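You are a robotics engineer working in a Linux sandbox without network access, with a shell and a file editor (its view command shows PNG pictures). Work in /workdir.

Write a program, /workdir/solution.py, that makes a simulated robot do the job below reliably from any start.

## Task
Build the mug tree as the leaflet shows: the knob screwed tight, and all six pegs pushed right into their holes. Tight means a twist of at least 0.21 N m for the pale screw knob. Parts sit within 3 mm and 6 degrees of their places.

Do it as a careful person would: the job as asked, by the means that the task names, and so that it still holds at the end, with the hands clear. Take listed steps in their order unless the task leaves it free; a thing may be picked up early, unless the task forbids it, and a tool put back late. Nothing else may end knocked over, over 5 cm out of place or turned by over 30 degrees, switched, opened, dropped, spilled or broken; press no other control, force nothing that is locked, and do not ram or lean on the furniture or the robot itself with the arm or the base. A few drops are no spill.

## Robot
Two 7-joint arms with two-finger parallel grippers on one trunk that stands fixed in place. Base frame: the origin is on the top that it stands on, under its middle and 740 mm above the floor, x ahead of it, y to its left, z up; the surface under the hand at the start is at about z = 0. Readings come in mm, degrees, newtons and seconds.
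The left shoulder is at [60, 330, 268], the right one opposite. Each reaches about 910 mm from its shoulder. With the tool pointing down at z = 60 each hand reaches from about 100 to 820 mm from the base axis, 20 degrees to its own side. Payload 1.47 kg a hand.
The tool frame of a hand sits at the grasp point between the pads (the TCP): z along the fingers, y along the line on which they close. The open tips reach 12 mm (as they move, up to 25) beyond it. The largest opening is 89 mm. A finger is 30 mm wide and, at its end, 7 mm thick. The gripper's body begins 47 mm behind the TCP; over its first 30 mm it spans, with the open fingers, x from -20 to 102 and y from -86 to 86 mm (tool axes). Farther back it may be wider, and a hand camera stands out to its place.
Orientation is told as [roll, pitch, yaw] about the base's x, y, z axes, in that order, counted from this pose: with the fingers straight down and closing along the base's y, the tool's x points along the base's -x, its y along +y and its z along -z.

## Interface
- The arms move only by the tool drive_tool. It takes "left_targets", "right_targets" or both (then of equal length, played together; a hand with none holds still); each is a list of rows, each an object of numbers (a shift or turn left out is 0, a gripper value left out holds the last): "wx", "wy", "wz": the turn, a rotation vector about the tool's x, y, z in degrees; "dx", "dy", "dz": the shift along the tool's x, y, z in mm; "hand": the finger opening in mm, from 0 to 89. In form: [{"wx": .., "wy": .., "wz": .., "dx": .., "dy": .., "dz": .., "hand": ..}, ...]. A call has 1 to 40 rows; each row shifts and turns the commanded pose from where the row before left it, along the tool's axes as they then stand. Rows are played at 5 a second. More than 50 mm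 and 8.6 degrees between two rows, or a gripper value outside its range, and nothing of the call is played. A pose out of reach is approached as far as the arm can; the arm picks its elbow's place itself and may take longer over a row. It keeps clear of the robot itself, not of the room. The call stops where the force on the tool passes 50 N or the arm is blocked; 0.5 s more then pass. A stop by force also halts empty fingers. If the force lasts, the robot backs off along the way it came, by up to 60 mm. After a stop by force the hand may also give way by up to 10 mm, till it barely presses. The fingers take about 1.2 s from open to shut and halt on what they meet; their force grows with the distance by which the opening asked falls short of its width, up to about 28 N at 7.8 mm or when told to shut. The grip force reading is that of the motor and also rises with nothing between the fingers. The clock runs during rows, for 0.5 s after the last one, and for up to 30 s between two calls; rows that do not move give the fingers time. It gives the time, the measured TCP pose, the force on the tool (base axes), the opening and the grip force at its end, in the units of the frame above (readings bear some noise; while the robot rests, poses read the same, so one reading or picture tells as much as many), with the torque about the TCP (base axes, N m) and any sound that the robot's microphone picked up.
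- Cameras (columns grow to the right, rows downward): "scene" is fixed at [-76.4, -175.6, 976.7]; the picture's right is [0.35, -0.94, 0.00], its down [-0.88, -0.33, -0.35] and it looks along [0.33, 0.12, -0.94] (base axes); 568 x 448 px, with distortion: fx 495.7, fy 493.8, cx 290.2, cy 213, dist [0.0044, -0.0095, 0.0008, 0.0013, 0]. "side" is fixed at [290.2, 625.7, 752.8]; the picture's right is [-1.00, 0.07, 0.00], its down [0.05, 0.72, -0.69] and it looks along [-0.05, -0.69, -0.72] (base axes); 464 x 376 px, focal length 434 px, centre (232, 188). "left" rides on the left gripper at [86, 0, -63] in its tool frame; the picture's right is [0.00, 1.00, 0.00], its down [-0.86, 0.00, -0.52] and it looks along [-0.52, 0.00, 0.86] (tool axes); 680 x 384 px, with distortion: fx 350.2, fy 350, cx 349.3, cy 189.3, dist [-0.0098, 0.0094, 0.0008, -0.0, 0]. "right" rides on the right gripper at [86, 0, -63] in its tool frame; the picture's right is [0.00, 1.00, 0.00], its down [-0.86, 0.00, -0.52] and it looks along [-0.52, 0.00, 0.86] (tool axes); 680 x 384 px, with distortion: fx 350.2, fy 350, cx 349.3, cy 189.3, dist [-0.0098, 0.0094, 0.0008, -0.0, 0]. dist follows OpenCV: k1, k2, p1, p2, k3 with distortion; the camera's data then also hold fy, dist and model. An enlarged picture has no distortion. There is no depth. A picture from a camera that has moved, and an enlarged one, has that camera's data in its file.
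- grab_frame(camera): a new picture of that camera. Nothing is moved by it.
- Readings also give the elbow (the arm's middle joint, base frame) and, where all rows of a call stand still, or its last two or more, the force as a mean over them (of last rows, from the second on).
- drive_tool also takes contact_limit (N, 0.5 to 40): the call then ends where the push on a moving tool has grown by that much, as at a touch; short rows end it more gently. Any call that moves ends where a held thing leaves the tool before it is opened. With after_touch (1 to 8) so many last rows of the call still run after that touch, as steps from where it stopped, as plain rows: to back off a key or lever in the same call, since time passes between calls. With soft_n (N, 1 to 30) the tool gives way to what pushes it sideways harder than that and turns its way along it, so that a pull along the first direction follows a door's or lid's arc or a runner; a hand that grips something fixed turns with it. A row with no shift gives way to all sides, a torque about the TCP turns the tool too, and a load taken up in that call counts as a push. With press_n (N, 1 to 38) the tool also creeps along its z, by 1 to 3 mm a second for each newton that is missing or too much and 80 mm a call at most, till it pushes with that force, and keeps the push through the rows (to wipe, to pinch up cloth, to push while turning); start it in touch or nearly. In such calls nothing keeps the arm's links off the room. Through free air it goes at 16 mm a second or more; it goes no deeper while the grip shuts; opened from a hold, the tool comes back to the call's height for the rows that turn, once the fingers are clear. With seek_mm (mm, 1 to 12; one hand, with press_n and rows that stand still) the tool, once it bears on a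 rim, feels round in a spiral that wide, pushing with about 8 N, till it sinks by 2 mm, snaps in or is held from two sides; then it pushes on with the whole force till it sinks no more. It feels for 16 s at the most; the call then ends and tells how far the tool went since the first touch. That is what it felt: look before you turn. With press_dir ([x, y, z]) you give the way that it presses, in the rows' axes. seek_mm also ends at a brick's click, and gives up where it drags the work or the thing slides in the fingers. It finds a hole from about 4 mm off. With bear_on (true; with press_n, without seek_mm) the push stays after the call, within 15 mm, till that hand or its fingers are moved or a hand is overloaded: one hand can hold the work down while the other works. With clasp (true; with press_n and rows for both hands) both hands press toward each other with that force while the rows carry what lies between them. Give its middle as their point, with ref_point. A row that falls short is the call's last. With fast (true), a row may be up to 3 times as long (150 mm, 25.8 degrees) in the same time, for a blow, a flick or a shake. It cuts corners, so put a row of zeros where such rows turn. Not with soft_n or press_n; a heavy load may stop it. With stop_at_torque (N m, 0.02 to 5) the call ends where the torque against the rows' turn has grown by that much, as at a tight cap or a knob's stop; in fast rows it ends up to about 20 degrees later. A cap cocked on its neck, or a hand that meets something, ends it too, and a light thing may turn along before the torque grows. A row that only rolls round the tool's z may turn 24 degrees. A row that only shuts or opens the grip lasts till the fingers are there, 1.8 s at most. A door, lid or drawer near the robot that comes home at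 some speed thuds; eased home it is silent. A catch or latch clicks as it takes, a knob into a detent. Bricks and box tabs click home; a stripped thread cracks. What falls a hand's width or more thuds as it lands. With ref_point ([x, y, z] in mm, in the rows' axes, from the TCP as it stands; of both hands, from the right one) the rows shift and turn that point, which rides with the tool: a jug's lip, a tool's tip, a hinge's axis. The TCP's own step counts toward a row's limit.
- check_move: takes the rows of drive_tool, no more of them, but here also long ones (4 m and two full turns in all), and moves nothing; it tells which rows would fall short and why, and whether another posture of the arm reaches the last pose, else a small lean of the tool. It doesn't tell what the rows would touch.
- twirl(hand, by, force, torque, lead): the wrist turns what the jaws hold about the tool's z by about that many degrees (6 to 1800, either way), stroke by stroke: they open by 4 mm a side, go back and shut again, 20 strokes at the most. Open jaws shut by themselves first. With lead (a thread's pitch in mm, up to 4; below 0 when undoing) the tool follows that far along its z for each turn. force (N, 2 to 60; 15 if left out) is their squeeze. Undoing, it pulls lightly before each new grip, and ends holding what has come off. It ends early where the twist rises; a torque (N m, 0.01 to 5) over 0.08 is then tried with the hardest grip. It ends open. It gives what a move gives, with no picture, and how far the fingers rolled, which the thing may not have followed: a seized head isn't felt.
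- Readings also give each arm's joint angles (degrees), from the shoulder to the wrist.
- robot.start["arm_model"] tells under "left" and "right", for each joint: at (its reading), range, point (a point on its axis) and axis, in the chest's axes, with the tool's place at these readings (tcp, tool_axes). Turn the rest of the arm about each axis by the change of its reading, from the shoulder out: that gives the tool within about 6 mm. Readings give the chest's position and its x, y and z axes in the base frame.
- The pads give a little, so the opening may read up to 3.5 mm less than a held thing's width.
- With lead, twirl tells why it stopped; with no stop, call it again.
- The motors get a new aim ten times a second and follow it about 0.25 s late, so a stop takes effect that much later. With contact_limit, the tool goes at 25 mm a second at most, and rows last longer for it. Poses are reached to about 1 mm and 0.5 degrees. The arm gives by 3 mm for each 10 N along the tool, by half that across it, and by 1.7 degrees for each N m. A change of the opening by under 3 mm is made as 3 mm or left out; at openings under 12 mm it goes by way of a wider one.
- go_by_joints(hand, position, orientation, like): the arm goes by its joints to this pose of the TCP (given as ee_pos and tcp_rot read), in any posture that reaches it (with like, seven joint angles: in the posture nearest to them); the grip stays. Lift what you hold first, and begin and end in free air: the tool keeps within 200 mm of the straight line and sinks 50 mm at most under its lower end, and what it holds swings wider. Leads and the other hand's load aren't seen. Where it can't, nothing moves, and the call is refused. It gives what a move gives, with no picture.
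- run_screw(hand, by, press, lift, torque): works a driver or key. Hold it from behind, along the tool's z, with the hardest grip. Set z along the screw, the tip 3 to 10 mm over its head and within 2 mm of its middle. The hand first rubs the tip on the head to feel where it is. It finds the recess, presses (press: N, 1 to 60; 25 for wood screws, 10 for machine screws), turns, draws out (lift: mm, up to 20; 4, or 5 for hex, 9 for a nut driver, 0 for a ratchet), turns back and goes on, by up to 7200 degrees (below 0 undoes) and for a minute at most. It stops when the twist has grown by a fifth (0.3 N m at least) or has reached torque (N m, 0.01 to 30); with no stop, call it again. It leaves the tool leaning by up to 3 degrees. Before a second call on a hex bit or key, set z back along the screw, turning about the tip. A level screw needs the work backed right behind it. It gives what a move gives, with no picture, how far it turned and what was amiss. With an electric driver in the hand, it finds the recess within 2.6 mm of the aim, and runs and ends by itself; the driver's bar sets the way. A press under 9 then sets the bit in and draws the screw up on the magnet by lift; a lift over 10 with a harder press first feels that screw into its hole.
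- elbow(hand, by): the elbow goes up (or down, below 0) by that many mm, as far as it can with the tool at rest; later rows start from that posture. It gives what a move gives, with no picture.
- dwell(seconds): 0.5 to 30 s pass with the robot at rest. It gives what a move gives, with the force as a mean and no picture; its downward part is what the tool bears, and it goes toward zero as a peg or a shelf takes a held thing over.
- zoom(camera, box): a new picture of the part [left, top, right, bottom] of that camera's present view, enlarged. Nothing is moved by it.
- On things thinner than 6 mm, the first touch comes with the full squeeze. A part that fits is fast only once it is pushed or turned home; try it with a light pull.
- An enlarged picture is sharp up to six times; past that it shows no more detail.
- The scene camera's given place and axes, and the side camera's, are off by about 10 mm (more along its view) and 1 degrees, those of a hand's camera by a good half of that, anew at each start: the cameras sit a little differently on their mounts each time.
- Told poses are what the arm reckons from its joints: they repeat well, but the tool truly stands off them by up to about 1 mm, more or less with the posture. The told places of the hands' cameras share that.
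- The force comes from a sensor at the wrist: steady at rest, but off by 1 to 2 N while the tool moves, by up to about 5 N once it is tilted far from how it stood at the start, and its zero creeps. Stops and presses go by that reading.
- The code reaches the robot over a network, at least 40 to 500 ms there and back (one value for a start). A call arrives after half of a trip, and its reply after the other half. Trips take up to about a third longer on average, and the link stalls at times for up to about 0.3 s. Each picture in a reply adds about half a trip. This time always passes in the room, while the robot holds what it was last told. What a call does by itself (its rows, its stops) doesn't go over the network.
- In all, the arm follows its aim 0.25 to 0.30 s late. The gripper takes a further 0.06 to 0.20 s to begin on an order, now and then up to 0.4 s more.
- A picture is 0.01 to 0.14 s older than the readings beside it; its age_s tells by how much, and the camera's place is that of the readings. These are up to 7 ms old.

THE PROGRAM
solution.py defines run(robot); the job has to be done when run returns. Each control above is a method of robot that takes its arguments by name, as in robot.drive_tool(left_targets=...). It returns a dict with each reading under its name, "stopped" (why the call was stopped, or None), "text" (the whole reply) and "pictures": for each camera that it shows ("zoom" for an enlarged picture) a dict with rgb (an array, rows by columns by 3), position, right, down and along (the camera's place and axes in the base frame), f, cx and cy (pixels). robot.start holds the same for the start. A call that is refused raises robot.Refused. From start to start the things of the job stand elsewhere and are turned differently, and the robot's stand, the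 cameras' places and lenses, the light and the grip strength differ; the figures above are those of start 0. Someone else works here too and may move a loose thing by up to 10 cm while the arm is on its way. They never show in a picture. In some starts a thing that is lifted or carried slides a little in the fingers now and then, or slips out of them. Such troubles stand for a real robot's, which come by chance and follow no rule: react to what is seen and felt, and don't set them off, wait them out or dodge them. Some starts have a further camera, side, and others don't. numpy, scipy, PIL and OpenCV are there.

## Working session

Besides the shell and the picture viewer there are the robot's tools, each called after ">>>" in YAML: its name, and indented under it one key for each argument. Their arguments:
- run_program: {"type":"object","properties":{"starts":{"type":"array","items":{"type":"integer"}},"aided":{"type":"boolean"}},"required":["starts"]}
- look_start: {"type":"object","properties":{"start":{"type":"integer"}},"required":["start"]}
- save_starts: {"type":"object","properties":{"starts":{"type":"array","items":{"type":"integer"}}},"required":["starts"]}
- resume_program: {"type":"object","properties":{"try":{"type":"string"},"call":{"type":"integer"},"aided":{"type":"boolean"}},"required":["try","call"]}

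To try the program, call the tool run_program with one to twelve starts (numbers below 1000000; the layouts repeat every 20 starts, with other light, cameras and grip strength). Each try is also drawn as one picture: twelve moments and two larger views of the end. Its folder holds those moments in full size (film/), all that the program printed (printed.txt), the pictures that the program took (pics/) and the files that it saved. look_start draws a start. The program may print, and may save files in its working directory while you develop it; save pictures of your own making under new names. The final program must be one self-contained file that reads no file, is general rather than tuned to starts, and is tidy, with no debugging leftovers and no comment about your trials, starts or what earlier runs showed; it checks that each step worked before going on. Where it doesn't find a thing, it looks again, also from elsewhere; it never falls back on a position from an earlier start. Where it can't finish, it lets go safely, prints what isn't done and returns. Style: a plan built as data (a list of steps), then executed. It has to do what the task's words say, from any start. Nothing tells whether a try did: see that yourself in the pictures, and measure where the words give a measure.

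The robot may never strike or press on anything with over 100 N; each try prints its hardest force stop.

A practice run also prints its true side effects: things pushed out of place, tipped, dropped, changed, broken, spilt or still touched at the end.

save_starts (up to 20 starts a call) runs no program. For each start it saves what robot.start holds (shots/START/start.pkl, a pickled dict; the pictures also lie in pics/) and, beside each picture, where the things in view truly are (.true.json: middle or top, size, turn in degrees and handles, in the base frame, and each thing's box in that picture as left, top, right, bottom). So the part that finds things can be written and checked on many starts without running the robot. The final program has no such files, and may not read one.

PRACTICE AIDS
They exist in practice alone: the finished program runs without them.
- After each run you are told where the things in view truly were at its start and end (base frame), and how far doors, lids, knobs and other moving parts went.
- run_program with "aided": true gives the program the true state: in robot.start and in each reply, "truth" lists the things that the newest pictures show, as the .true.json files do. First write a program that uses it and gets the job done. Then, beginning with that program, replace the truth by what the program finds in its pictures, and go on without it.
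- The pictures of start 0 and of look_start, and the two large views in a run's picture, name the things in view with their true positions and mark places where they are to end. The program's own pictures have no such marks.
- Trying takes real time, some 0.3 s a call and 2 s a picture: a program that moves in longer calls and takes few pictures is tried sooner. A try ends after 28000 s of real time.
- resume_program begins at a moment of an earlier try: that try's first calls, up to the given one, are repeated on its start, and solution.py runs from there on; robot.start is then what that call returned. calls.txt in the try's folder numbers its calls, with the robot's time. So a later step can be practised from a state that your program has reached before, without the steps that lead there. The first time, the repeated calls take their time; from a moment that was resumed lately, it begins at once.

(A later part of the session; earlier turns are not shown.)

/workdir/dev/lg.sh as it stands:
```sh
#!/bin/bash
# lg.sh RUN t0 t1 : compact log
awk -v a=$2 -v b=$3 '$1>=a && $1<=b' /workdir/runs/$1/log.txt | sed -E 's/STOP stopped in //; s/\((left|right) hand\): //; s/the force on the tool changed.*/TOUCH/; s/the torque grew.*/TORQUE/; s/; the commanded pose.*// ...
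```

View /workdir/runs/021_start67/film.png

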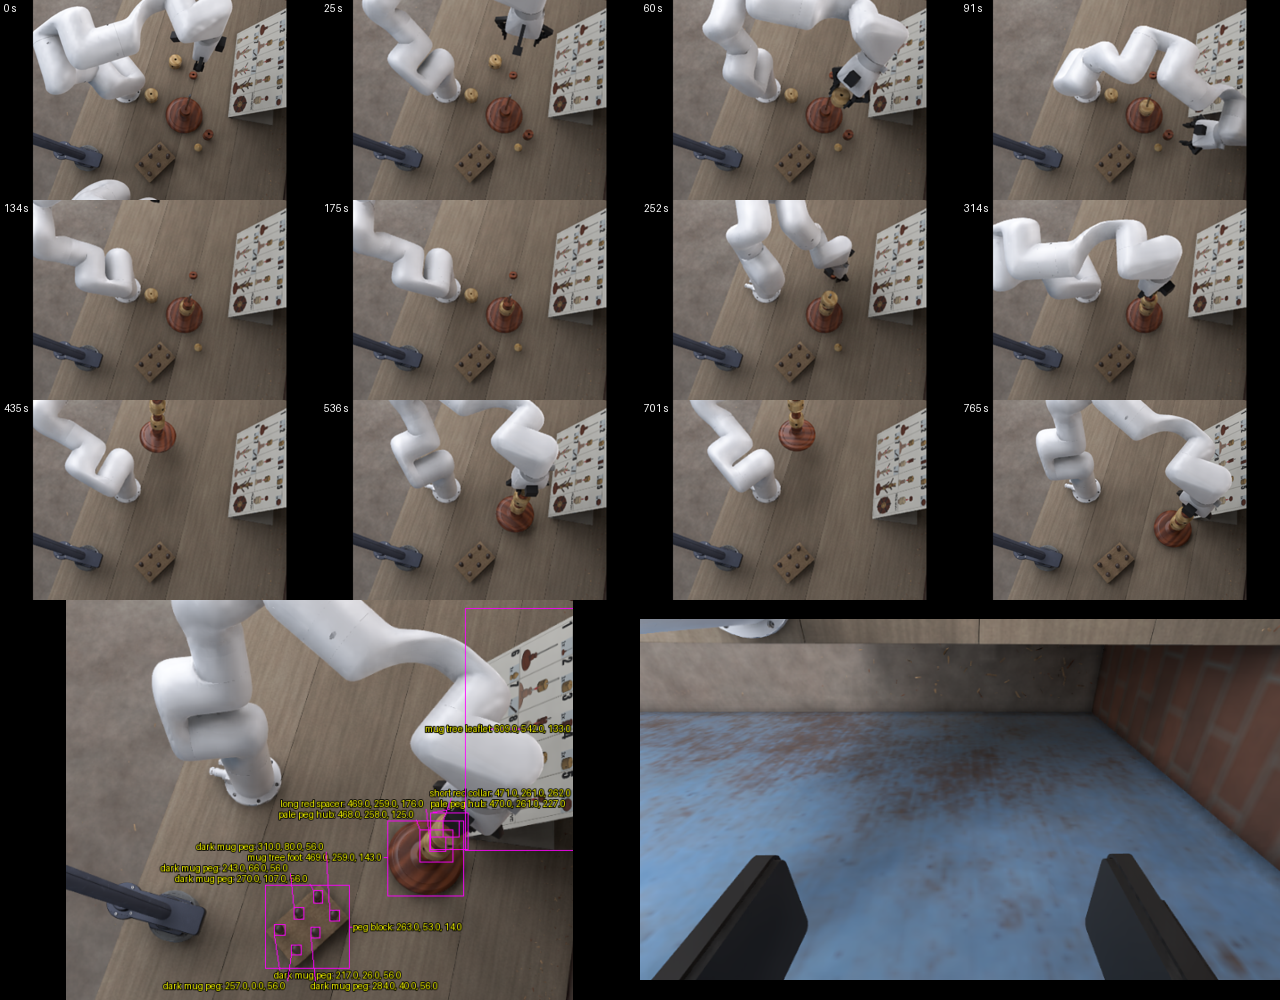

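```bash
cd /workdir; W=250 T=1 dev/lg.sh 021_start60 561 680 | sed -E "s/\[\('foot[^]]*\]/[..]/" | grep -v "measure_held$" | cut -c1-200
```

```text
 561.2 r fit_peg n6 p[301.1 -139.2 201.6] F[-0.5 -0.3 0.] tw-0.00 o29.5 
 561.2 PIC 67 right fit_peg>look [('foot',269,-27,141,1,0),('hub',269,-27,225,-15,0),('peg',221,-15,143,-126,52),('hub',269,-27,123,166,0),('peg',303,9,143,179,52),('peg',283,-74,144,54,52),('spacer',
 561.2 fit#99 fit_peg>measure_seated_peg v[67] ['peg'] d[0.2 1.5 -2.7] r[1.6 0.5 0.] -> [273.2 -34.9 111.7] yaw-73.0 ag1.00 n100
 561.2 ===== upper peg 1
 565.7 r take_peg>park>travel n17 p[320.6 -430.7 411.1] F[-0.3 -0.7 0.1] tw0.01 o29.5 
 567.3 r take_peg>park>straighten n0 {'position': [320.6, -430.7, 411.1], 'orientation': [0.1, -0.1, -89.9], 'like': [0.18, -36.94, -12.71, 118.18, -7.67, 98.01, -101.1]} p[320.5 -430.2 411.2] F[-0.2 
 569.9 l present_hole>turn_tree>set_fingers n1 p[269.4 -26.7 297.3] F[0.1 -0.6 0.2] tw0.01 o54.4 
 569.9 PIC 68 left turn_tree>over_knob>look [('foot',269,-27,141,1,0),('hub',269,-27,225,-15,0),('peg',221,-15,143,-126,52),('hub',269,-27,123,166,0),('peg',303,9,143,179,52),('peg',283,-74,144,54,52)
 569.9 fit#100 turn_tree>over_knob>measure_tree v[68] ['hub', 'collar', 'knob'] d[-0.7 -1.6 0.] r[0. 0. 0.] -> [269. -27.2 200.] yaw106.0 ag0.98 n253
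 571.0 l turn_tree>steer n1 p[269.4 -27.1 305.8] F[0.1 -0.3 0.] tw-0.01 o54.4 
 572.5 l present_hole>turn_tree>roll n3 p[269. -26.7 304.9] F[0. -0.3 0.2] tw0.01 o45.6 
 575.1 l present_hole>turn_tree>roll n7 p[268.8 -27.2 305.1] F[-1.3 -0.6 0.4] tw0.13 o30.4 
 575.1 PIC 69 left present_hole>turn_tree>look [('foot',269,-27,141,-44,0),('hub',269,-27,225,-60,0),('peg',243,16,143,-171,52),('hub',269,-27,123,121,0),('peg',319,-26,143,134,52),('peg',245,-70,144,
 576.6 l present_hole>turn_tree>set_fingers n1 p[268.9 -27.1 305.1] F[-1.6 -1.3 0.3] tw0.01 o30.4 
 577.6 l present_hole>turn_tree>bear_down n2 {'press_n': 12.0, 'press_dir': [-0.0, -0.0, 1.0], 'bear_on': True} p[269.7 -27.2 305.2] F[-4.9 2.6 13.9] tw0.04 o30.4 
 585.6 r take>go>travel n11 p[279.8 -244.8 145.5] F[-0.5 -0.4 0.1] tw0.00 o29.5 
 585.6 PIC 70 right fetch>take>look [('foot',270,-27,141,-44,0),('hub',270,-27,225,-60,0),('peg',244,16,143,-171,52),('hub',270,-27,123,121,0),('peg',319,-26,143,134,52),('peg',245,-70,143,14,52),('sp
 585.6 fit#101 inspect>confirm>settle v[70] ['peg'] d[-4.4 -3.3 0.] r[0. 0. 0.] -> [216.2 -283.3 8.] yaw0.0 ag0.85 n124
 587.9 r take>steer n3 p[258. -259.7 118.5] F[-0.5 -0.4 -0.1] tw0.01 o29.5 
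 590.6 r take>steer n3 c5 p[230.4 -275. 78.] F[-0.2 -0.3 0.1] tw0.00 o29.5 
 591.8 r take>steer n3 c5 p[224.6 -277.4 70.3] F[-0.4 -0.2 0.1] tw0.00 o29.5 
 591.8 PIC 71 right fetch>take>look [('foot',270,-27,141,-44,0),('hub',270,-27,225,-60,0),('peg',244,16,143,-171,52),('hub',270,-27,123,121,0),('peg',319,-26,143,134,52),('peg',246,-70,143,14,52),('sp
 591.8 fit#102 take>confirm>settle v[71] ['peg'] d[-0.6 -0.5 0.] r[0. 0. 0.] -> [215.6 -283.8 8.] yaw0.0 ag1.00 n80
 593.4 r fetch>take>set_fingers n1 p[224.7 -277.5 70.4] F[0. -0.9 0.2] tw-0.00 o14.4 
 595.0 r fetch>take n5 p[225.5 -278.3 99.7] F[-0.4 -0.2 -0.3] tw0.00 o14.4 
 596.2 r fetch>take n3 p[224.7 -278. 160.2] F[-0.4 -0.5 -0.1] tw0.00 o14.4 
 598.9 r fit_peg>go>travel n9 p[337.4 -122. 304.7] F[-0.5 -0.4 0.] tw0.00 o14.4 
 598.9 PIC 72 right fit_peg>measure_load>look [('foot',270,-27,141,-44,0),('hub',270,-27,225,-60,0),('peg',244,16,143,-171,52),('hub',270,-27,123,121,0),('peg',319,-26,143,134,52),('peg',246,-70,143,1
 598.9 held v72 peg [0.5 -0. 18.6] -> [0.8 0.1 17.7] turn2.7 ag0.98
 598.9 PIC 73 right fit_peg>sight_hole>look [('foot',270,-27,141,-44,0),('hub',270,-27,225,-60,0),('peg',244,16,143,-171,52),('hub',270,-27,123,121,0),('peg',319,-26,143,134,52),('peg',246,-70,143,14,
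 598.9 fit#104 fit_peg>sight_hole>measure_hub v[73] ['hub'] d[-0.8 0.6 -0.4] r[0. 0. 0.] -> [268.2 -26.5 199.6] yaw60.0 ag1.00 n41
 598.9 fit#105 sight_hole>measure_hub>measure_holes v[73] ['hub'] d[0.1 0. -0.] r[0. 0. 3.7] -> [268.2 -26.5 199.6] yaw59.7 ag0.92 n65
 598.9 fit#106 sight_hole>measure_hub>measure_holes v[73] ['hub'] d[0. -0. -0.1] r[0. 0. 0.3] -> [268.2 -26.5 199.5] yaw60.3 ag0.97 n65
 598.9 fit#107 sight_hole>measure_hub>measure_holes v[73] ['hub'] d[-0. -0.1 -0.1] r[0. 0. -3.2] -> [268.1 -26.6 199.5] yaw60.8 ag0.98 n66
 601.5 r fit_peg>steer n5 p[325.2 -101.1 283.7] F[-0.4 -0.3 -0.1] tw-0.00 o14.4 
 601.5 PIC 74 right fit_peg>measure_load>look [('foot',270,-27,141,-44,0),('hub',270,-27,225,-60,0),('peg',244,16,143,-171,52),('hub',270,-27,123,121,0),('peg',319,-26,143,134,52),('peg',246,-70,143,1
 601.5 held v74 peg [0.8 0.1 17.7] -> [1.1 0.1 16.8] turn0.5 ag0.96
 601.5 PIC 75 right fit_peg>sight_hole>look [('foot',270,-27,141,-44,0),('hub',270,-27,225,-60,0),('peg',244,16,143,-171,52),('hub',270,-27,123,121,0),('peg',319,-26,143,134,52),('peg',246,-70,143,14,
 601.5 fit#109 fit_peg>sight_hole>measure_hub v[75] ['hub'] d[0.6 -0.5 -0.3] r[0. 0. 0.] -> [268.7 -27.1 199.7] yaw60.8 ag0.98 n62
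 601.5 fit#110 sight_hole>measure_hub>measure_holes v[75] ['hub'] d[0.1 0. -0.] r[0. 0. 3.7] -> [268.8 -27.1 199.7] yaw59.0 ag0.93 n84
 601.5 fit#111 sight_hole>measure_hub>measure_holes v[75] ['hub'] d[0.1 0. -0.] r[0. 0. 0.4] -> [268.8 -27.1 199.7] yaw59.7 ag0.95 n84
 601.5 fit#112 sight_hole>measure_hub>measure_holes v[75] ['hub'] d[0. -0. -0.] r[0. 0. -3.] -> [268.8 -27.1 199.7] yaw60.3 ag0.95 n84
 603.6 r push_in>steer n2 p[318.4 -93.8 272.3] F[-0.5 -0.4 0.1] tw-0.00 o14.4 
 607.0 r fit_peg>push_in n17 c7 p[312.8 -83.5 265.4] F[0.2 -0.5 -1.1] tw-0.03 o14.4 row 14 TOUCH
 608.8 r fit_peg>push_in n6 p[326. -107.6 289.5] F[-0.4 -0.2 -0.1] tw-0.01 o14.4 
 608.8 PIC 76 right fit_peg>measure_load>look [('foot',270,-27,141,-44,0),('hub',270,-27,225,-60,0),('peg',245,16,143,-171,52),('hub',270,-27,123,121,0),('peg',319,-26,143,134,52),('peg',246,-70,143,1
 608.8 held v76 peg [1.1 0.1 16.8] -> [1.5 0.1 16.5] turn1.1 ag0.92
 608.8 PIC 77 right fit_peg>sight_hole>look [('foot',270,-27,141,-44,0),('hub',270,-27,225,-60,0),('peg',245,16,143,-171,52),('hub',270,-27,123,121,0),('peg',319,-26,143,134,52),('peg',246,-70,143,14,
 608.8 fit#114 fit_peg>sight_hole>measure_hub v[77] ['hub'] d[-0.2 -0.2 -0.4] r[0. 0. 0.] -> [268.6 -27.3 199.6] yaw59.7 ag0.99 n49
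 608.8 fit#115 sight_hole>measure_hub>measure_holes v[77] ['hub'] d[0. 0. -0.] r[0. 0. 3.5] -> [268.6 -27.3 199.5] yaw59.2 ag0.94 n73
 608.8 fit#116 sight_hole>measure_hub>measure_holes v[77] ['hub'] d[0. 0. -0.] r[0. 0. 0.2] -> [268.6 -27.3 199.5] yaw59.9 ag0.97 n73
 608.8 fit#117 sight_hole>measure_hub>measure_holes v[77] ['hub'] d[-0. -0. -0.] r[0. 0. -3.1] -> [268.6 -27.3 199.5] yaw60.6 ag0.97 n73
 610.6 r fit_peg>steer n1 p[324.6 -101.8 283.5] F[-0.1 -0.3 0.2] tw-0.01 o14.4 
 610.6 PIC 78 right fit_peg>measure_load>look [('foot',270,-27,141,-44,0),('hub',270,-27,225,-60,0),('peg',245,16,143,-171,52),('hub',270,-27,123,121,0),('peg',319,-26,143,134,52),('peg',246,-70,143,1
 610.6 held v78 peg [1.5 0.1 16.5] -> [1.3 0.1 16.5] turn2.3 ag0.97
 610.6 PIC 79 right fit_peg>sight_hole>look [('foot',270,-27,141,-44,0),('hub',270,-27,225,-60,0),('peg',245,16,143,-171,52),('hub',270,-27,123,121,0),('peg',319,-26,143,134,52),('peg',246,-70,143,14,
 610.6 fit#119 fit_peg>sight_hole>measure_hub v[79] ['hub'] d[0.6 0.5 0.2] r[0. 0. 0.] -> [269.2 -26.8 200.2] yaw60.6 ag1.00 n60
 610.6 fit#120 sight_hole>measure_hub>measure_holes v[79] ['hub'] d[0.1 0. -0.] r[0. 0. 3.8] -> [269.3 -26.8 200.2] yaw58.9 ag0.93 n84
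 610.6 fit#121 sight_hole>measure_hub>measure_holes v[79] ['hub'] d[0.1 0. -0.] r[0. 0. 0.6] -> [269.3 -26.8 200.2] yaw59.7 ag0.96 n84
 610.6 fit#122 sight_hole>measure_hub>measure_holes v[79] ['hub'] d[0. -0. -0.] r[0. 0. -2.6] -> [269.2 -26.8 200.2] yaw60.4 ag0.96 n85
 612.6 r push_in>steer n2 p[319.8 -94.7 270.4] F[-0.6 -0.4 0.] tw-0.01 o14.4 
 615.9 r fit_peg>push_in n17 c7 p[315.3 -84. 265.6] F[0.6 -1. -1.6] tw-0.06 o14.4 row 14 TOUCH
 617.8 r fit_peg>push_in n6 p[328.5 -106.3 289.3] F[-0.5 -0.3 -0.3] tw-0.00 o14.4 
 617.8 PIC 80 right fit_peg>measure_load>look [('foot',270,-27,141,-44,0),('hub',270,-27,225,-60,0),('peg',245,16,143,-171,52),('hub',270,-27,123,121,0),('peg',320,-26,143,134,52),('peg',246,-70,143,1
 617.8 held v80 peg [1.3 0.1 16.5] -> [1.2 0. 16.6] turn0.9 ag0.93
 617.8 PIC 81 right fit_peg>sight_hole>look [('foot',270,-27,141,-44,0),('hub',270,-27,225,-60,0),('peg',245,16,143,-171,52),('hub',270,-27,123,121,0),('peg',320,-26,143,134,52),('peg',246,-70,143,14,
 617.8 fit#124 fit_peg>sight_hole>measure_hub v[81] ['hub'] d[-0.3 -0.3 -0.1] r[0. 0. 0.] -> [269. -27.2 199.9] yaw60.4 ag1.00 n48
 617.8 fit#125 sight_hole>measure_hub>measure_holes v[81] ['hub'] d[0.1 0. 0.] r[0. 0. 3.5] -> [269.1 -27.1 199.9] yaw58.4 ag0.93 n72
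 617.8 fit#126 sight_hole>measure_hub>measure_holes v[81] ['hub'] d[0. 0. -0.] r[0. 0. 0.7] -> [269. -27.2 199.9] yaw59.6 ag0.97 n73
 617.8 fit#127 sight_hole>measure_hub>measure_holes v[81] ['hub'] d[-0. -0. -0.1] r[0. 0. -2.6] -> [268.9 -27.2 199.8] yaw60.3 ag0.97 n73
 619.6 r fit_peg>steer n1 p[324.1 -101.8 282.7] F[-0.4 -0.3 0.] tw-0.00 o14.4 
 619.6 PIC 82 right fit_peg>measure_load>look [('foot',270,-27,141,-44,0),('hub',270,-27,225,-60,0),('peg',245,16,143,-171,52),('hub',270,-27,123,121,0),('peg',320,-26,143,134,52),('peg',246,-70,143,1
 619.6 held v82 peg [1.2 0. 16.6] -> [1.3 0. 16.5] turn0.2 ag0.95
 619.6 PIC 83 right fit_peg>sight_hole>look [('foot',270,-27,141,-44,0),('hub',270,-27,225,-60,0),('peg',245,16,143,-171,52),('hub',270,-27,123,121,0),('peg',320,-26,143,134,52),('peg',246,-70,143,14,
 619.6 fit#129 fit_peg>sight_hole>measure_hub v[83] ['hub'] d[0.2 -0. -0.3] r[0. 0. 0.] -> [269.2 -27.2 199.7] yaw59.6 ag0.97 n57
 619.6 fit#130 sight_hole>measure_hub>measure_holes v[83] ['hub'] d[0. 0. -0.] r[0. 0. 3.4] -> [269.3 -27.2 199.7] yaw59.1 ag0.91 n82
 619.6 fit#131 sight_hole>measure_hub>measure_holes v[83] ['hub'] d[0. 0. -0.] r[0. 0. 0.1] -> [269.3 -27.2 199.7] yaw59.8 ag0.96 n81
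 619.6 fit#132 sight_hole>measure_hub>measure_holes v[83] ['hub'] d[-0. -0. -0.] r[0. 0. -3.1] -> [269.2 -27.2 199.7] yaw60.5 ag0.95 n80
 621.6 r push_in>steer n2 p[318.9 -92.9 272.3] F[-0.4 -0.3 0.] tw0.00 o14.4 
 623.7 r fit_peg>push_in n16 c7 p[316.7 -89.4 270.5] F[0. -0.8 -0.3] tw-0.01 o14.4 row 8 TOUCH
 625.1 r fit_peg>push_in n4 p[327. -107.8 288.1] F[-0.4 -0.1 -0.1] tw-0.01 o14.4 
 625.1 PIC 84 right fit_peg>measure_load>look [('foot',270,-27,141,-44,0),('hub',270,-27,225,-60,0),('peg',245,16,143,-171,52),('hub',270,-27,123,121,0),('peg',320,-26,143,134,52),('peg',246,-70,143,1
 625.1 held v84 peg [1.3 0. 16.5] -> [1.1 -0.1 16.9] turn2.1 ag0.92
 625.1 PIC 85 right fit_peg>sight_hole>look [('foot',270,-27,141,-44,0),('hub',270,-27,225,-60,0),('peg',245,16,143,-171,52),('hub',270,-27,123,121,0),('peg',320,-26,143,134,52),('peg',246,-70,143,14,
 625.1 fit#134 fit_peg>sight_hole>measure_hub v[85] ['hub'] d[-0.4 -0.3 0.] r[0. 0. 0.] -> [268.9 -27.4 200.] yaw59.8 ag1.00 n48
 625.1 fit#135 sight_hole>measure_hub>measure_holes v[85] ['hub'] d[0.1 0. -0.] r[0. 0. 3.3] -> [268.9 -27.4 200.] yaw59.1 ag0.94 n71
 625.1 fit#136 sight_hole>measure_hub>measure_holes v[85] ['hub'] d[0. -0. -0.] r[0. 0. 0.1] -> [268.9 -27.4 200.] yaw59.8 ag0.97 n72
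 625.1 fit#137 sight_hole>measure_hub>measure_holes v[85] ['hub'] d[-0. -0. -0.] r[0. 0. -3.2] -> [268.9 -27.5 200.] yaw60.5 ag0.95 n73
 626.9 r fit_peg>steer n1 p[324.7 -103.2 283.6] F[-0.4 -0.1 0.] tw0.00 o14.4 
 626.9 PIC 86 right fit_peg>measure_load>look [('foot',270,-27,141,-44,0),('hub',270,-27,225,-60,0),('peg',245,16,143,-171,52),('hub',270,-27,123,121,0),('peg',320,-26,143,134,52),('peg',246,-70,143,1
 626.9 held v86 peg [1.1 -0.1 16.9] -> [1.9 0. 15.9] turn0.8 ag0.94
 626.9 PIC 87 right fit_peg>sight_hole>look [('foot',270,-27,141,-44,0),('hub',270,-27,225,-60,0),('peg',245,16,143,-171,52),('hub',270,-27,123,121,0),('peg',320,-26,143,134,52),('peg',246,-70,143,14,
 626.9 fit#139 fit_peg>sight_hole>measure_hub v[87] ['hub'] d[0.3 -0. -0.5] r[0. 0. 0.] -> [269.2 -27.5 199.5] yaw59.8 ag1.00 n60
 626.9 fit#140 sight_hole>measure_hub>measure_holes v[87] ['hub'] d[0.1 0. -0.] r[0. 0. 3.2] -> [269.2 -27.4 199.5] yaw59.1 ag0.94 n84
 626.9 fit#141 sight_hole>measure_hub>measure_holes v[87] ['hub'] d[0. 0. -0.] r[0. 0. -0.] -> [269.2 -27.5 199.5] yaw59.8 ag0.96 n84
 626.9 fit#142 sight_hole>measure_hub>measure_holes v[87] ['hub'] d[-0. -0. -0.] r[0. 0. -3.3] -> [269.2 -27.5 199.5] yaw60.5 ag0.96 n83
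 628.8 r push_in>steer n2 p[318.9 -93.6 271.5] F[-0.6 -0.5 -0.3] tw-0.01 o14.4 
 631.5 r fit_peg>push_in n17 c7 p[315.4 -88.3 269.9] F[-0.5 -0.7 -0.5] tw-0.02 o14.4 row 10 TOUCH
 632.9 r fit_peg>push_in n4 p[326.5 -108.1 289.1] F[-0.5 -0.3 0.] tw-0.01 o14.4 
 632.9 PIC 88 right fit_peg>measure_load>look [('foot',270,-27,141,-44,0),('hub',270,-27,225,-60,0),('peg',245,16,143,-171,52),('hub',270,-27,123,121,0),('peg',320,-26,143,134,52),('peg',246,-70,143,1
 632.9 held v88 peg [1.9 0. 15.9] -> [0.8 -0.1 17.] turn1.6 ag0.94
 632.9 PIC 89 right fit_peg>sight_hole>look [('foot',270,-27,141,-44,0),('hub',270,-27,225,-60,0),('peg',245,16,143,-171,52),('hub',270,-27,123,121,0),('peg',320,-26,143,134,52),('peg',246,-70,143,14,
 632.9 fit#144 fit_peg>sight_hole>measure_hub v[89] ['hub'] d[0.1 -0. -0.] r[0. 0. 0.] -> [269.3 -27.5 200.] yaw59.8 ag1.00 n48
 632.9 fit#145 sight_hole>measure_hub>measure_holes v[89] ['hub'] d[0.1 0. -0.] r[0. 0. 3.4] -> [269.3 -27.4 199.9] yaw59.2 ag0.95 n74
 632.9 fit#146 sight_hole>measure_hub>measure_holes v[89] ['hub'] d[0. -0. -0.] r[0. 0. -0.1] -> [269.3 -27.5 199.9] yaw59.7 ag0.97 n73
 632.9 fit#147 sight_hole>measure_hub>measure_holes v[89] ['hub'] d[-0. -0. -0.] r[0. 0. -3.4] -> [269.3 -27.5 199.9] yaw60.3 ag0.97 n73
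 634.8 r fit_peg>steer n1 p[324.2 -101.4 283.1] F[-0.4 -0.3 0.] tw0.00 o14.4 
 634.8 PIC 90 right fit_peg>measure_load>look [('foot',270,-27,141,-44,0),('hub',270,-27,225,-60,0),('peg',245,16,143,-171,52),('hub',270,-27,123,121,0),('peg',320,-26,143,134,52),('peg',246,-70,143,1
 634.8 held v90 peg [0.8 -0.1 17.] -> [1.7 -0. 16.] turn0.8 ag0.95
 634.8 PIC 91 right fit_peg>sight_hole>look [('foot',270,-27,141,-44,0),('hub',270,-27,225,-60,0),('peg',245,16,143,-171,52),('hub',270,-27,123,121,0),('peg',320,-26,143,134,52),('peg',246,-70,143,14,
 634.8 fit#149 fit_peg>sight_hole>measure_hub v[91] ['hub'] d[-0.2 0.3 -0.2] r[0. 0. 0.] -> [269.1 -27.1 199.8] yaw59.7 ag0.98 n59
 634.8 fit#150 sight_hole>measure_hub>measure_holes v[91] ['hub'] d[0. 0. -0.] r[0. 0. 3.4] -> [269.1 -27.1 199.8] yaw59.1 ag0.93 n83
 634.8 fit#151 sight_hole>measure_hub>measure_holes v[91] ['hub'] d[0. -0. -0.] r[0. 0. 0.2] -> [269.1 -27.1 199.8] yaw59.8 ag0.95 n83
 634.8 fit#152 sight_hole>measure_hub>measure_holes v[91] ['hub'] d[-0. -0. -0.] r[0. 0. -3.1] -> [269.1 -27.1 199.8] yaw60.6 ag0.95 n83
 636.7 r push_in>steer n2 p[317.4 -95.1 271.9] F[0. -0.2 0.4] tw-0.00 o14.4 
 639.1 r fit_peg>push_in n16 c7 p[314.6 -90.4 269.6] F[1.4 -0.3 -2.2] tw-0.08 o14.4 row 9 TOUCH
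 640.5 r fit_peg>push_in n4 p[324.4 -108.5 289.5] F[-0.5 0.1 0.] tw-0.02 o14.4 
 640.5 !!!!! Trouble the peg does not go into its hole
 641.8 l recover>stand_off>set_fingers n1 p[269.1 -27.2 298.] F[-0.2 -0.6 0.3] tw0.01 o54.8 
 643.0 l recover>stand_off n3 p[269.2 -26.8 368.4] F[0. -0.6 0.3] tw0.02 o54.8 
 646.6 r go>park>travel n10 p[324.3 -429.5 408.6] F[-0.3 -0.2 -0.1] tw0.01 o14.4 
 648.3 l reach_for_knob>go>travel n4 p[269.4 -26.5 369.9] F[0. -0.7 0.3] tw-0.00 o54.8 
 648.3 PIC 92 left reach_for_knob>over_knob>look [('foot',270,-27,141,-44,0),('hub',270,-27,225,-60,0),('peg',245,16,143,-171,52),('hub',270,-27,123,121,0),('peg',320,-26,143,134,52),('peg',246,-70,14
 648.3 fit#153 reach_for_knob>over_knob>measure_tree v[92] ['hub', 'collar', 'knob'] d[2.2 0.4 1.5] r[0. 0. 0.] -> [271.2 -26.7 201.5] yaw59.8 ag1.00 n253
 649.4 l reach_for_knob>steer n1 p[270.6 -27.2 347.6] F[-0.3 -0.1 0.2] tw0.01 o54.8 
 651.7 l reach_for_knob>steer n3 c5 p[271.4 -26.8 304.8] F[-0.1 -0.3 0.2] tw0.01 o54.8 
 653.7 l present_hole>turn_tree>set_fingers n1 p[271.5 -26.7 304.7] F[-0.1 -0.4 0.2] tw0.01 o54.8 
 653.7 PIC 93 left turn_tree>over_knob>look [('foot',270,-27,141,-44,0),('hub',270,-27,225,-60,0),('peg',245,16,143,-171,52),('hub',270,-27,123,121,0),('peg',320,-26,143,134,52),('peg',246,-70,143,14,
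 653.7 fit#154 turn_tree>over_knob>measure_tree v[93] ['hub', 'collar', 'knob'] d[-0.3 -0.2 0.5] r[0. 0. 0.] -> [270.9 -26.9 200.5] yaw59.8 ag0.99 n274
 654.8 l turn_tree>steer n1 p[271.5 -26.7 304.7] F[0.1 -0.5 0.] tw0.01 o54.8 
 656.2 l present_hole>turn_tree>set_fingers n1 p[271.4 -26.9 304.7] F[0.2 -0.7 0.3] tw0.03 o31.2 
 657.2 l present_hole>turn_tree>bear_down n2 {'press_n': 12.0, 'press_dir': [-0.0, -0.0, 1.0], 'bear_on': True} p[271.6 -27.1 304.7] F[-4.1 3.4 14.2] tw0.01 o31.2 
 660.8 r fit_peg>go>travel n10 p[336.5 -123. 303.] F[-0.3 -0.2 0.1] tw-0.00 o13.9 
 660.8 PIC 94 right fit_peg>measure_load>look [('foot',271,-27,141,-44,0),('hub',271,-27,225,-60,0),('peg',245,15,144,-171,52),('hub',271,-27,123,121,0),('peg',320,-26,143,134,52),('peg',246,-70,143,1
 660.8 held v94 peg [1.7 -0. 16.] -> [1.7 -0.2 16.1] turn0.5 ag0.98
 660.8 PIC 95 right fit_peg>sight_hole>look [('foot',271,-27,141,-44,0),('hub',271,-27,225,-60,0),('peg',245,15,144,-171,52),('hub',271,-27,123,121,0),('peg',320,-27,143,134,52),('peg',246,-70,143,14,
 660.8 fit#156 fit_peg>sight_hole>measure_hub v[95] ['hub'] d[-1.6 -0.2 -0.6] r[0. 0. 0.] -> [269.4 -27.1 199.4] yaw59.8 ag1.00 n38
 660.8 fit#157 sight_hole>measure_hub>measure_holes v[95] ['hub'] d[0. 0. 0.] r[0. 0. 2.9] -> [269.4 -27.1 199.4] yaw57.2 ag0.86 n63
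 660.8 fit#158 sight_hole>measure_hub>measure_holes v[95] ['hub'] d[0.2 -0. -0.1] r[0. 0. 1.4] -> [269.5 -27.1 199.4] yaw59.8 ag0.97 n62
 660.8 fit#159 sight_hole>measure_hub>measure_holes v[95] ['hub'] d[0.1 -0. -0.1] r[0. 0. -2.2] -> [269.5 -27.1 199.3] yaw60.2 ag0.98 n62
 663.3 r fit_peg>steer n5 p[324.4 -102. 282.3] F[-0.3 -0.1 0.1] tw-0.01 o13.9 
 663.3 PIC 96 right fit_peg>measure_load>look [('foot',271,-27,141,-44,0),('hub',271,-27,225,-60,0),('peg',245,15,144,-171,52),('hub',271,-27,123,121,0),('peg',320,-27,143,134,52),('peg',246,-70,143,1
 663.3 held v96 peg [1.7 -0.2 16.1] -> [2. -0.1 15.7] turn0.9 ag0.94
 663.3 PIC 97 right fit_peg>sight_hole>look [('foot',271,-27,141,-44,0),('hub',271,-27,225,-60,0),('peg',245,15,144,-171,52),('hub',271,-27,123,121,0),('peg',320,-27,143,134,52),('peg',246,-70,143,14,
 663.3 fit#161 fit_peg>sight_hole>measure_hub v[97] ['hub'] d[-0.4 -0.3 -0.4] r[0. 0. 0.] -> [269.1 -27.4 199.6] yaw60.2 ag0.98 n61
 663.3 fit#162 sight_hole>measure_hub>measure_holes v[97] ['hub'] d[-0. 0. -0.] r[0. 0. 3.] -> [269.1 -27.4 199.5] yaw59.2 ag0.94 n82
 663.3 fit#163 sight_hole>measure_hub>measure_holes v[97] ['hub'] d[0. 0. -0.] r[0. 0. -0.2] -> [269.1 -27.4 199.5] yaw60.0 ag0.95 n84
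 663.3 fit#164 sight_hole>measure_hub>measure_holes v[97] ['hub'] d[-0. -0. -0.] r[0. 0. -3.4] -> [269.1 -27.5 199.5] yaw60.8 ag0.93 n84
 665.3 r push_in>steer n2 p[318.6 -95.1 271.5] F[-0.4 0. 0.4] tw-0.01 o13.9 
 669.1 r fit_peg>push_in n16 c7 p[309.4 -79.1 259.4] F[2.3 -1. -0.7] tw-0.07 o13.9 
 670.8 r fit_peg>push_in n4 c13 p[306.9 -74.9 255.3] F[0.7 -1.3 0.] tw-0.04 o13.9 row 4 TOUCH
 672.1 r fit_peg>release>set_fingers n1 p[306.6 -74.7 255.3] F[-0.4 -0.4 0.3] tw0.00 o30.0 
 673.9 r fit_peg n6 p[372.7 -87.3 290.7] F[-0.3 -0.5 0.1] tw-0.01 o30.0 
 673.9 PIC 98 right fit_peg>look [('foot',271,-27,141,-44,0),('hub',271,-27,225,-60,0),('peg',245,15,143,-171,52),('hub',271,-27,123,121,0),('peg',320,-27,143,134,52),('peg',246,-70,143,14,52),('peg',
 673.9 fit#165 fit_peg>measure_seated_peg v[98] ['peg'] d[-1.8 -2.7 -0.9] r[2.9 -0.2 -1.9] -> [274.6 -38.6 216.5] yaw-60.0 ag0.96 n115
 673.9 ===== upper peg 2
 678.6 r turn_tree>park>travel n11 p[319.1 -429.9 410.4] F[0. 0.2 -0.8] tw-0.00 o30.0 
```

```bash
cd /workdir; for r in 021_start60 021_start71 021_start73 020_start44; do echo "#### $r"; W=250 dev/lg.sh $r 300 1200 | grep -E "===== (lower|upper) peg|push_in n.* c(7|13)|!!!!!" | sed -E 's/fit_peg>push_in//' | cut -c1-130; done
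```

```text
#### 021_start60
 392.0 ===== lower peg 1
 440.1 r  n16 c7 p[305.2 -83.6 161.4] F[-0.8 -1.8 -0.7] tw0.00 o13.9 
 441.7 r  n4 c13 p[304.8 -81.6 159.1] F[-1.1 -0.4 0.1] tw0.00 o13.9 row 4 TOUCH
 443.5 r  n4 c13 p[302.3 -77.8 155.4] F[-0.5 -0.4 0.4] tw-0.01 o13.9 row 4 TOUCH
 446.6 ===== lower peg 2
 498.4 r  n16 c7 p[301.3 -86.9 161.7] F[-0.6 -0.8 0.1] tw-0.01 o13.9 
 499.8 r  n4 c13 p[299.5 -81.4 156.6] F[2.1 -5.8 4.7] tw-0.01 o13.9 
 503.2 ===== lower peg 3
 556.3 r  n16 c7 p[287.4 -91.9 160.6] F[-0.1 -3.5 -1.1] tw0.00 o13.9 
 557.7 r  n4 c13 p[286. -86.5 155.8] F[-1.1 -12.4 5.1] tw0.00 o13.9 
 561.2 ===== upper peg 1
 607.0 r  n17 c7 p[312.8 -83.5 265.4] F[0.2 -0.5 -1.1] tw-0.03 o14.4 row 14 TOUCH
 615.9 r  n17 c7 p[315.3 -84. 265.6] F[0.6 -1. -1.6] tw-0.06 o14.4 row 14 TOUCH
 623.7 r  n16 c7 p[316.7 -89.4 270.5] F[0. -0.8 -0.3] tw-0.01 o14.4 row 8 TOUCH
 631.5 r  n17 c7 p[315.4 -88.3 269.9] F[-0.5 -0.7 -0.5] tw-0.02 o14.4 row 10 TOUCH
 639.1 r  n16 c7 p[314.6 -90.4 269.6] F[1.4 -0.3 -2.2] tw-0.08 o14.4 row 9 TOUCH
 640.5 !!!!! Trouble the peg does not go into its hole
 669.1 r  n16 c7 p[309.4 -79.1 259.4] F[2.3 -1. -0.7] tw-0.07 o13.9 
 670.8 r  n4 c13 p[306.9 -74.9 255.3] F[0.7 -1.3 0.] tw-0.04 o13.9 row 4 TOUCH
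 673.9 ===== upper peg 2
 725.6 r  n17 c7 p[300.5 -92.7 260.4] F[-0.5 -0.3 1.9] tw0.04 o13.9 
 727.0 r  n5 c13 p[300.1 -91.7 259.2] F[-0.3 -0.1 -0.1] tw-0.01 o13.9 row 4 TOUCH
 728.3 r  n5 c13 p[299.7 -90.6 257.6] F[-0.8 0.1 0.1] tw-0.00 o13.9 row 4 TOUCH
 739.1 r  n16 c7 p[300.6 -92.3 258.5] F[-0.4 0.7 -0.2] tw0.01 o13.9 row 16 TOUCH
 740.4 r  n5 c13 p[300.6 -92.1 257.9] F[-0.6 -0.3 0.] tw-0.01 o13.9 row 4 TOUCH
 741.7 r  n5 c13 p[300. -90.4 257.2] F[-0.7 0.2 0.7] tw0.02 o13.9 row 4 TOUCH
 751.7 r  n16 c7 p[304. -94.5 263.2] F[-0.3 -0.6 -3.2] tw-0.05 o13.9 row 14 TOUCH
 761.3 r  n17 c7 p[310.8 -96.2 262.6] F[-1.2 -1.6 -3.3] tw-0.11 o13.9 row 14 TOUCH
 770.2 r  n16 c7 p[311.4 -101.9 269.1] F[0.4 -2.4 -0.9] tw-0.08 o13.9 row 10 TOUCH
 771.6 !!!!! Trouble the peg does not go into its hole
 799.0 r  n16 c7 p[313.8 -91.5 268.7] F[1.1 -1.5 -4.] tw-0.13 o13.9 row 11 TOUCH
 808.9 r  n16 c7 p[306.4 -92.9 264.1] F[-0.5 -1.1 -0.1] tw-0.03 o13.9 row 15 TOUCH
 818.7 r  n17 c7 p[305.3 -92.3 266.] F[0.5 -0.8 -4.] tw-0.12 o13.9 row 15 TOUCH
 829.1 r  n16 c7 p[304.9 -91.2 263.] F[-0.3 -5.3 3.2] tw-0.03 o13.9 
 831.0 r  n5 c13 p[302.4 -83. 255.9] F[-0.3 -1.8 -0.1] tw-0.04 o13.9 row 5 TOUCH
 834.0 ===== upper peg 3
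 881.6 r  n16 c7 p[312.6 -91.4 262.2] F[-0.5 -1.6 -0.6] tw-0.05 o13.9 row 13 TOUCH
 890.5 r  n16 c7 p[314.6 -95.8 264.8] F[-0.6 -1. 0.] tw-0.02 o13.9 row 10 TOUCH
 898.9 r  n17 c7 p[313.4 -98.9 268.7] F[-0.4 -1.9 -0.8] tw-0.05 o13.9 row 8 TOUCH
 908.0 r  n16 c7 p[311.4 -91.4 262.1] F[-0.4 -1.3 0.] tw-0.03 o13.9 row 14 TOUCH
 918.2 r  n17 c7 p[309.1 -89.6 258.4] F[-0.5 -5.4 4.1] tw-0.02 o13.9 
 919.5 r  n5 c13 p[308.8 -88.9 257.2] F[-0.3 -0.4 0.1] tw-0.01 o13.9 row 4 TOUCH
 921.2 r  n6 c13 p[307.3 -84.4 253.8] F[-0.7 -0.5 0.3] tw-0.02 o13.9 row 6 TOUCH
 923.5 !!!!! Trouble the peg does not go into its hole
 951.2 r  n17 c7 p[309.2 -87.1 256.6] F[-0.8 -4.6 2.8] tw-0.03 o13.9 
 952.5 r  n5 c13 p[309.1 -86.9 255.9] F[-0.5 -0.8 -0.8] tw-0.04 o13.9 row 4 TOUCH
 953.9 r  n5 c13 p[308. -85.2 254.4] F[-0.8 -0.6 -0.4] tw-0.03 o13.9 row 4 TOUCH
 963.7 r  n16 c7 p[314.1 -92.6 261.3] F[-0.4 -0.5 0.3] tw-0.01 o13.9 row 13 TOUCH
 971.9 r  n16 c7 p[316.4 -97.2 267.3] F[0.7 -3. -2.6] tw-0.12 o13.9 row 8 TOUCH
 979.7 r  n16 c7 p[318. -96.5 265.9] F[0.6 -3.4 -2.] tw-0.12 o13.9 row 8 TOUCH
 989.1 r  n16 c7 p[313.7 -90.2 259.3] F[0.3 -1.3 -0.3] tw-0.03 o13.9 row 16 TOUCH
 991.1 !!!!! Trouble the peg does not go into its hole
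1027.2 !!!!! Lost the peg is not where it was
1096.8 r  n16 c7 p[316.9 -78.5 256.8] F[-0.3 -0.7 0.2] tw-0.01 o13.9 
1098.2 r  n4 c13 p[316. -73.2 251.8] F[2.2 -8.4 8.5] tw-0.00 o13.9 
#### 021_start71
 371.7 ===== lower peg 1
 417.9 r  n16 c7 p[226.7 17.6 161.9] F[1.3 -3.2 -1.4] tw-0.00 o14.1 
 419.6 r  n4 c13 p[223.8 22.7 156.6] F[0.2 -1. -0.2] tw-0.01 o14.1 row 4 TOUCH
 422.8 ===== lower peg 2
 465.2 r  n17 c7 p[240.4 12.7 173.] F[1. -1.9 -1.4] tw-0.01 o14.1 row 10 TOUCH
 474.1 r  n16 c7 p[235.4 18.9 164.2] F[0.4 -0.5 -0.4] tw-0.01 o14.1 row 16 TOUCH
 481.9 r  n16 c7 p[240.8 11.7 173.2] F[0.4 -0.9 0.] tw-0.01 o14.1 row 8 TOUCH
 489.4 r  n16 c7 p[241.1 12.3 172.7] F[1.7 -1.7 -1.5] tw-0.02 o14.1 row 9 TOUCH
 498.4 r  n16 c7 p[231.3 20.3 161.2] F[0.8 -1. -0.8] tw-0.01 o14.1 
 499.8 r  n4 c13 p[227.5 25.2 156.1] F[1.3 -7.6 3.1] tw-0.00 o14.1 
 503.2 ===== lower peg 3
 548.2 r  n17 c7 p[236.7 25. 160.9] F[0.4 -2.1 -0.8] tw-0.01 o14.1 
 549.6 r  n4 c13 p[233.1 29.1 155.9] F[1.8 -10.2 5.1] tw-0.02 o14.1 
 553.0 ===== upper peg 1
 603.4 r  n16 c7 p[231.1 19.9 262.2] F[1.9 -2.1 -0.6] tw-0.01 o14.1 
 604.9 r  n4 c13 p[227.8 24.7 257.4] F[3.5 -11.7 4.3] tw-0.01 o14.1 
 607.9 ===== upper peg 2
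 655.8 r  n17 c7 p[248.8 24.1 269.2] F[0.7 -2.8 -1.3] tw-0.10 o14.1 row 9 TOUCH
 664.4 r  n16 c7 p[246.4 27.6 265.] F[0.4 -0.9 -1.1] tw-0.05 o14.1 row 13 TOUCH
 672.3 r  n16 c7 p[252.9 24.6 270.5] F[0.8 -0.7 0.2] tw-0.04 o14.1 row 8 TOUCH
 679.9 r  n16 c7 p[253.3 24.6 270.1] F[1.7 -1.1 -1.2] tw-0.10 o14.1 row 9 TOUCH
 688.6 r  n17 c7 p[248.1 28.3 265.8] F[1.7 -2.5 -2.2] tw-0.06 o14.1 row 15 TOUCH
 690.5 !!!!! Trouble the peg does not go into its hole
 717.7 r  n16 c7 p[249.3 27.4 266.3] F[0.1 -3.6 0.] tw0.03 o14.1 row 13 TOUCH
 727.7 r  n17 c7 p[247.9 26.1 264.2] F[-0.2 -1. 0.1] tw-0.03 o14.1 row 16 TOUCH
 729.0 r  n6 c13 p[247.9 26.3 263.9] F[-0.4 -2.1 0.5] tw-0.04 o14.1 row 3 TOUCH
 730.3 r  n7 c13 p[247.9 26.2 263.6] F[0.2 -1.3 0.2] tw-0.04 o14.1 row 4 TOUCH
 738.9 r  n16 c7 p[255.5 21.6 272.6] F[2.5 -2. -1.] tw-0.11 o14.1 row 8 TOUCH
 747.1 r  n16 c7 p[255.8 22.2 272.1] F[2.2 -2.1 -1.3] tw-0.11 o14.1 row 9 TOUCH
 756.9 r  n17 c7 p[246.9 26.4 263.8] F[0.5 -1.4 -0.1] tw-0.06 o14.1 row 17 TOUCH
 758.2 r  n6 c13 p[246.8 26.5 263.7] F[0.4 -1.4 -0.3] tw-0.04 o14.1 row 3 TOUCH
 759.5 r  n7 c13 p[246.7 26.7 263.5] F[0. -1.5 -0.1] tw-0.05 o14.1 row 4 TOUCH
 761.5 !!!!! Trouble the peg does not go into its hole
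 803.3 !!!!! Lost the peg is not where it was
 875.0 r  n17 c7 p[249.5 24.9 261.5] F[0.1 -1.5 -0.3] tw-0.05 o14.1 row 16 TOUCH
 885.1 r  n16 c7 p[248.6 24.8 261.] F[0. -0.9 0.5] tw-0.02 o14.1 row 16 TOUCH
 886.4 r  n6 c13 p[248.5 25.1 260.6] F[-0.2 -0.7 0.] tw-0.02 o14.1 row 4 TOUCH
 887.7 r  n7 c13 p[248.3 25.2 260.4] F[-0.5 -0.9 0.1] tw-0.02 o14.1 row 4 TOUCH
 897.6 r  n16 c7 p[250.5 25.5 262.5] F[2.2 -1.7 -2.6] tw-0.11 o14.1 row 15 TOUCH
 906.6 r  n17 c7 p[256.9 20.8 267.2] F[1.7 -3.4 -2.6] tw-0.17 o14.1 row 10 TOUCH
 916.4 r  n16 c7 p[247.4 27.6 258.7] F[1. -1.2 -0.6] tw-0.05 o14.1 row 16 TOUCH
 917.8 r  n5 c13 p[246.9 27.9 258.] F[0.6 -1.4 -0.8] tw-0.07 o14.1 row 4 TOUCH
 919.2 r  n5 c13 p[245.6 29.2 256.4] F[0.4 -0.9 -0.5] tw-0.05 o14.1 row 4 TOUCH
 921.4 !!!!! Trouble the peg does not go into its hole
 959.8 !!!!! Lost the peg is not where it was
1035.6 r  n16 c7 p[251.2 43.6 255.9] F[1.1 0. -0.2] tw-0.04 o14.1 
1037.0 r  n4 c13 p[248.7 48.2 250.7] F[4.3 -8.6 6.7] tw-0.02 o14.1 
1040.4 ===== upper peg 3
1092.0 r  n16 c7 p[243.4 30.4 255.3] F[0.1 -0.1 0.1] tw-0.03 o14.1 
1093.4 r  n4 c13 p[241.5 34.7 251.] F[2.4 -9. 7.1] tw0.02 o14.1 
#### 021_start73
 343.7 ===== lower peg 1
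 396.4 r  n17 c7 p[349.1 121.3 164.9] F[1. -3.1 0.8] tw-0.01 o14.0 
 398.1 r  n5 c13 p[340.5 130.4 154.] F[0.7 -1.9 -1.7] tw0.00 o14.0 
 399.0 r  n1 c13 p[340.6 130.4 154.] F[1. -2.9 -1.2] tw0.00 o14.0 
 409.2 r  n16 c7 p[357.5 120.3 167.1] F[-0.2 -0.1 -0.6] tw0.00 o14.0 row 13 TOUCH
 419.1 r  n16 c7 p[357.2 119.1 170.5] F[0. 0. -0.7] tw-0.00 o14.0 row 11 TOUCH
 428.2 r  n16 c7 p[358.1 120.2 167.7] F[0. -0.2 -0.7] tw-0.01 o14.0 row 13 TOUCH
 438.3 r  n16 c7 p[346.3 124.3 160.2] F[0.6 0.1 -1.1] tw-0.00 o14.0 
 439.8 r  n4 c13 p[341.5 129.5 153.8] F[0.8 -3. 1.7] tw-0.00 o14.0 
 443.5 ===== lower peg 2
 497.4 r  n16 c7 p[360.3 136. 162.9] F[0.5 -1.4 1.] tw-0.01 o14.0 
 499.1 r  n5 c13 p[351. 141.6 153.8] F[0.8 -3.2 2.8] tw-0.00 o14.0 
 502.8 ===== lower peg 3
 559.5 r  n16 c7 p[353.7 126.4 162.2] F[-0.2 -1.9 1.8] tw0.01 o14.0 
 561.2 r  n5 c13 p[346.5 133.1 153.9] F[0.4 -1.8 1.8] tw-0.00 o14.0 
 564.3 ===== upper peg 1
 599.2 r  n16 c7 p[285.4 103.9 268.] F[-1.1 0.5 -1.5] tw0.01 o14.0 row 16 TOUCH
 600.9 r  n5 c13 p[287.6 112.1 259.9] F[-3.6 -5.7 1.8] tw0.00 o14.0 
 604.1 ===== upper peg 2
 654.5 !!!!! Misjudged the peg and its hole are far out of line
 669.6 r  n16 c7 p[280.7 107.3 264.] F[-1.1 -1.3 -2.1] tw0.00 o14.0 
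 671.1 r  n4 c13 p[283.6 114. 258.7] F[-4.3 -9.3 4.2] tw0.00 o14.0 
 674.3 ===== upper peg 3
 732.8 r  n16 c7 p[266.6 111.4 264.2] F[0. 1. 0.9] tw0.00 o14.0 
 734.4 r  n4 c13 p[269.5 117.9 258.2] F[-4.4 -5.2 6.3] tw0.00 o14.0 
#### 020_start44
 397.3 ===== lower peg 1
 451.0 r  n16 c7 p[264.5 68.2 161.] F[1.6 -0.4 -0.1] tw0.02 o13.9 
 452.6 r  n4 c13 p[261.9 73.1 156.3] F[0.3 -8.8 6.4] tw0.02 o13.9 
 456.4 ===== lower peg 2
 512.2 r  n16 c7 p[288.3 95. 160.9] F[2.5 -0.3 -0.8] tw-0.00 o13.9 
 513.8 r  n4 c13 p[284.4 97.3 156.9] F[4.7 -8.6 7.] tw0.00 o13.9 
 517.6 ===== lower peg 3
 566.0 !!!!! Misjudged the peg and its hole are far out of line
 596.3 r  n17 c7 p[273.3 75. 160.6] F[0.7 -0.9 -0.8] tw0.00 o13.9 
 597.8 r  n4 c13 p[273.4 75.3 160.] F[0.9 -0.9 -0.8] tw0.01 o13.9 row 4 TOUCH
 599.3 r  n5 c13 p[272.5 76.6 158.7] F[0.5 -0.2 -0.4] tw0.01 o13.9 row 4 TOUCH
 610.8 r  n17 c7 p[273.9 74.8 159.8] F[0.2 -0.2 0.] tw0.01 o13.9 
 612.9 r  n5 c13 p[270.4 78.8 155.3] F[0.9 -0.2 0.6] tw0.01 o13.9 row 5 TOUCH
 616.3 ===== upper peg 1
 663.5 r  n16 c7 p[278.7 78.8 262.4] F[2.2 -0.2 -1.7] tw0.01 o13.9 
 665.4 r  n4 c13 p[274.6 82.4 257.5] F[1.7 -0.4 0.] tw0.01 o13.9 row 4 TOUCH
 668.8 ===== upper peg 2
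 712.5 !!!!! Misjudged the peg and its hole are far out of line
 743.0 r  n16 c7 p[281.8 79. 265.4] F[0.6 0.5 -0.2] tw0.00 o13.9 
 744.6 r  n4 c13 p[278.1 83. 261.] F[3.7 -4.5 5.8] tw-0.01 o13.9 
 748.4 ===== upper peg 3
 784.4 !!!!! Lost something is in the way to the peg
 865.5 !!!!! Misjudged the peg and its hole are far out of line
 895.8 r  n16 c7 p[279.3 77.8 262.9] F[1.8 0.3 0.] tw0.01 o13.9 
 897.4 r  n4 c13 p[275.4 81.9 257.5] F[3.3 -4.8 5.5] tw0.02 o13.9 
```

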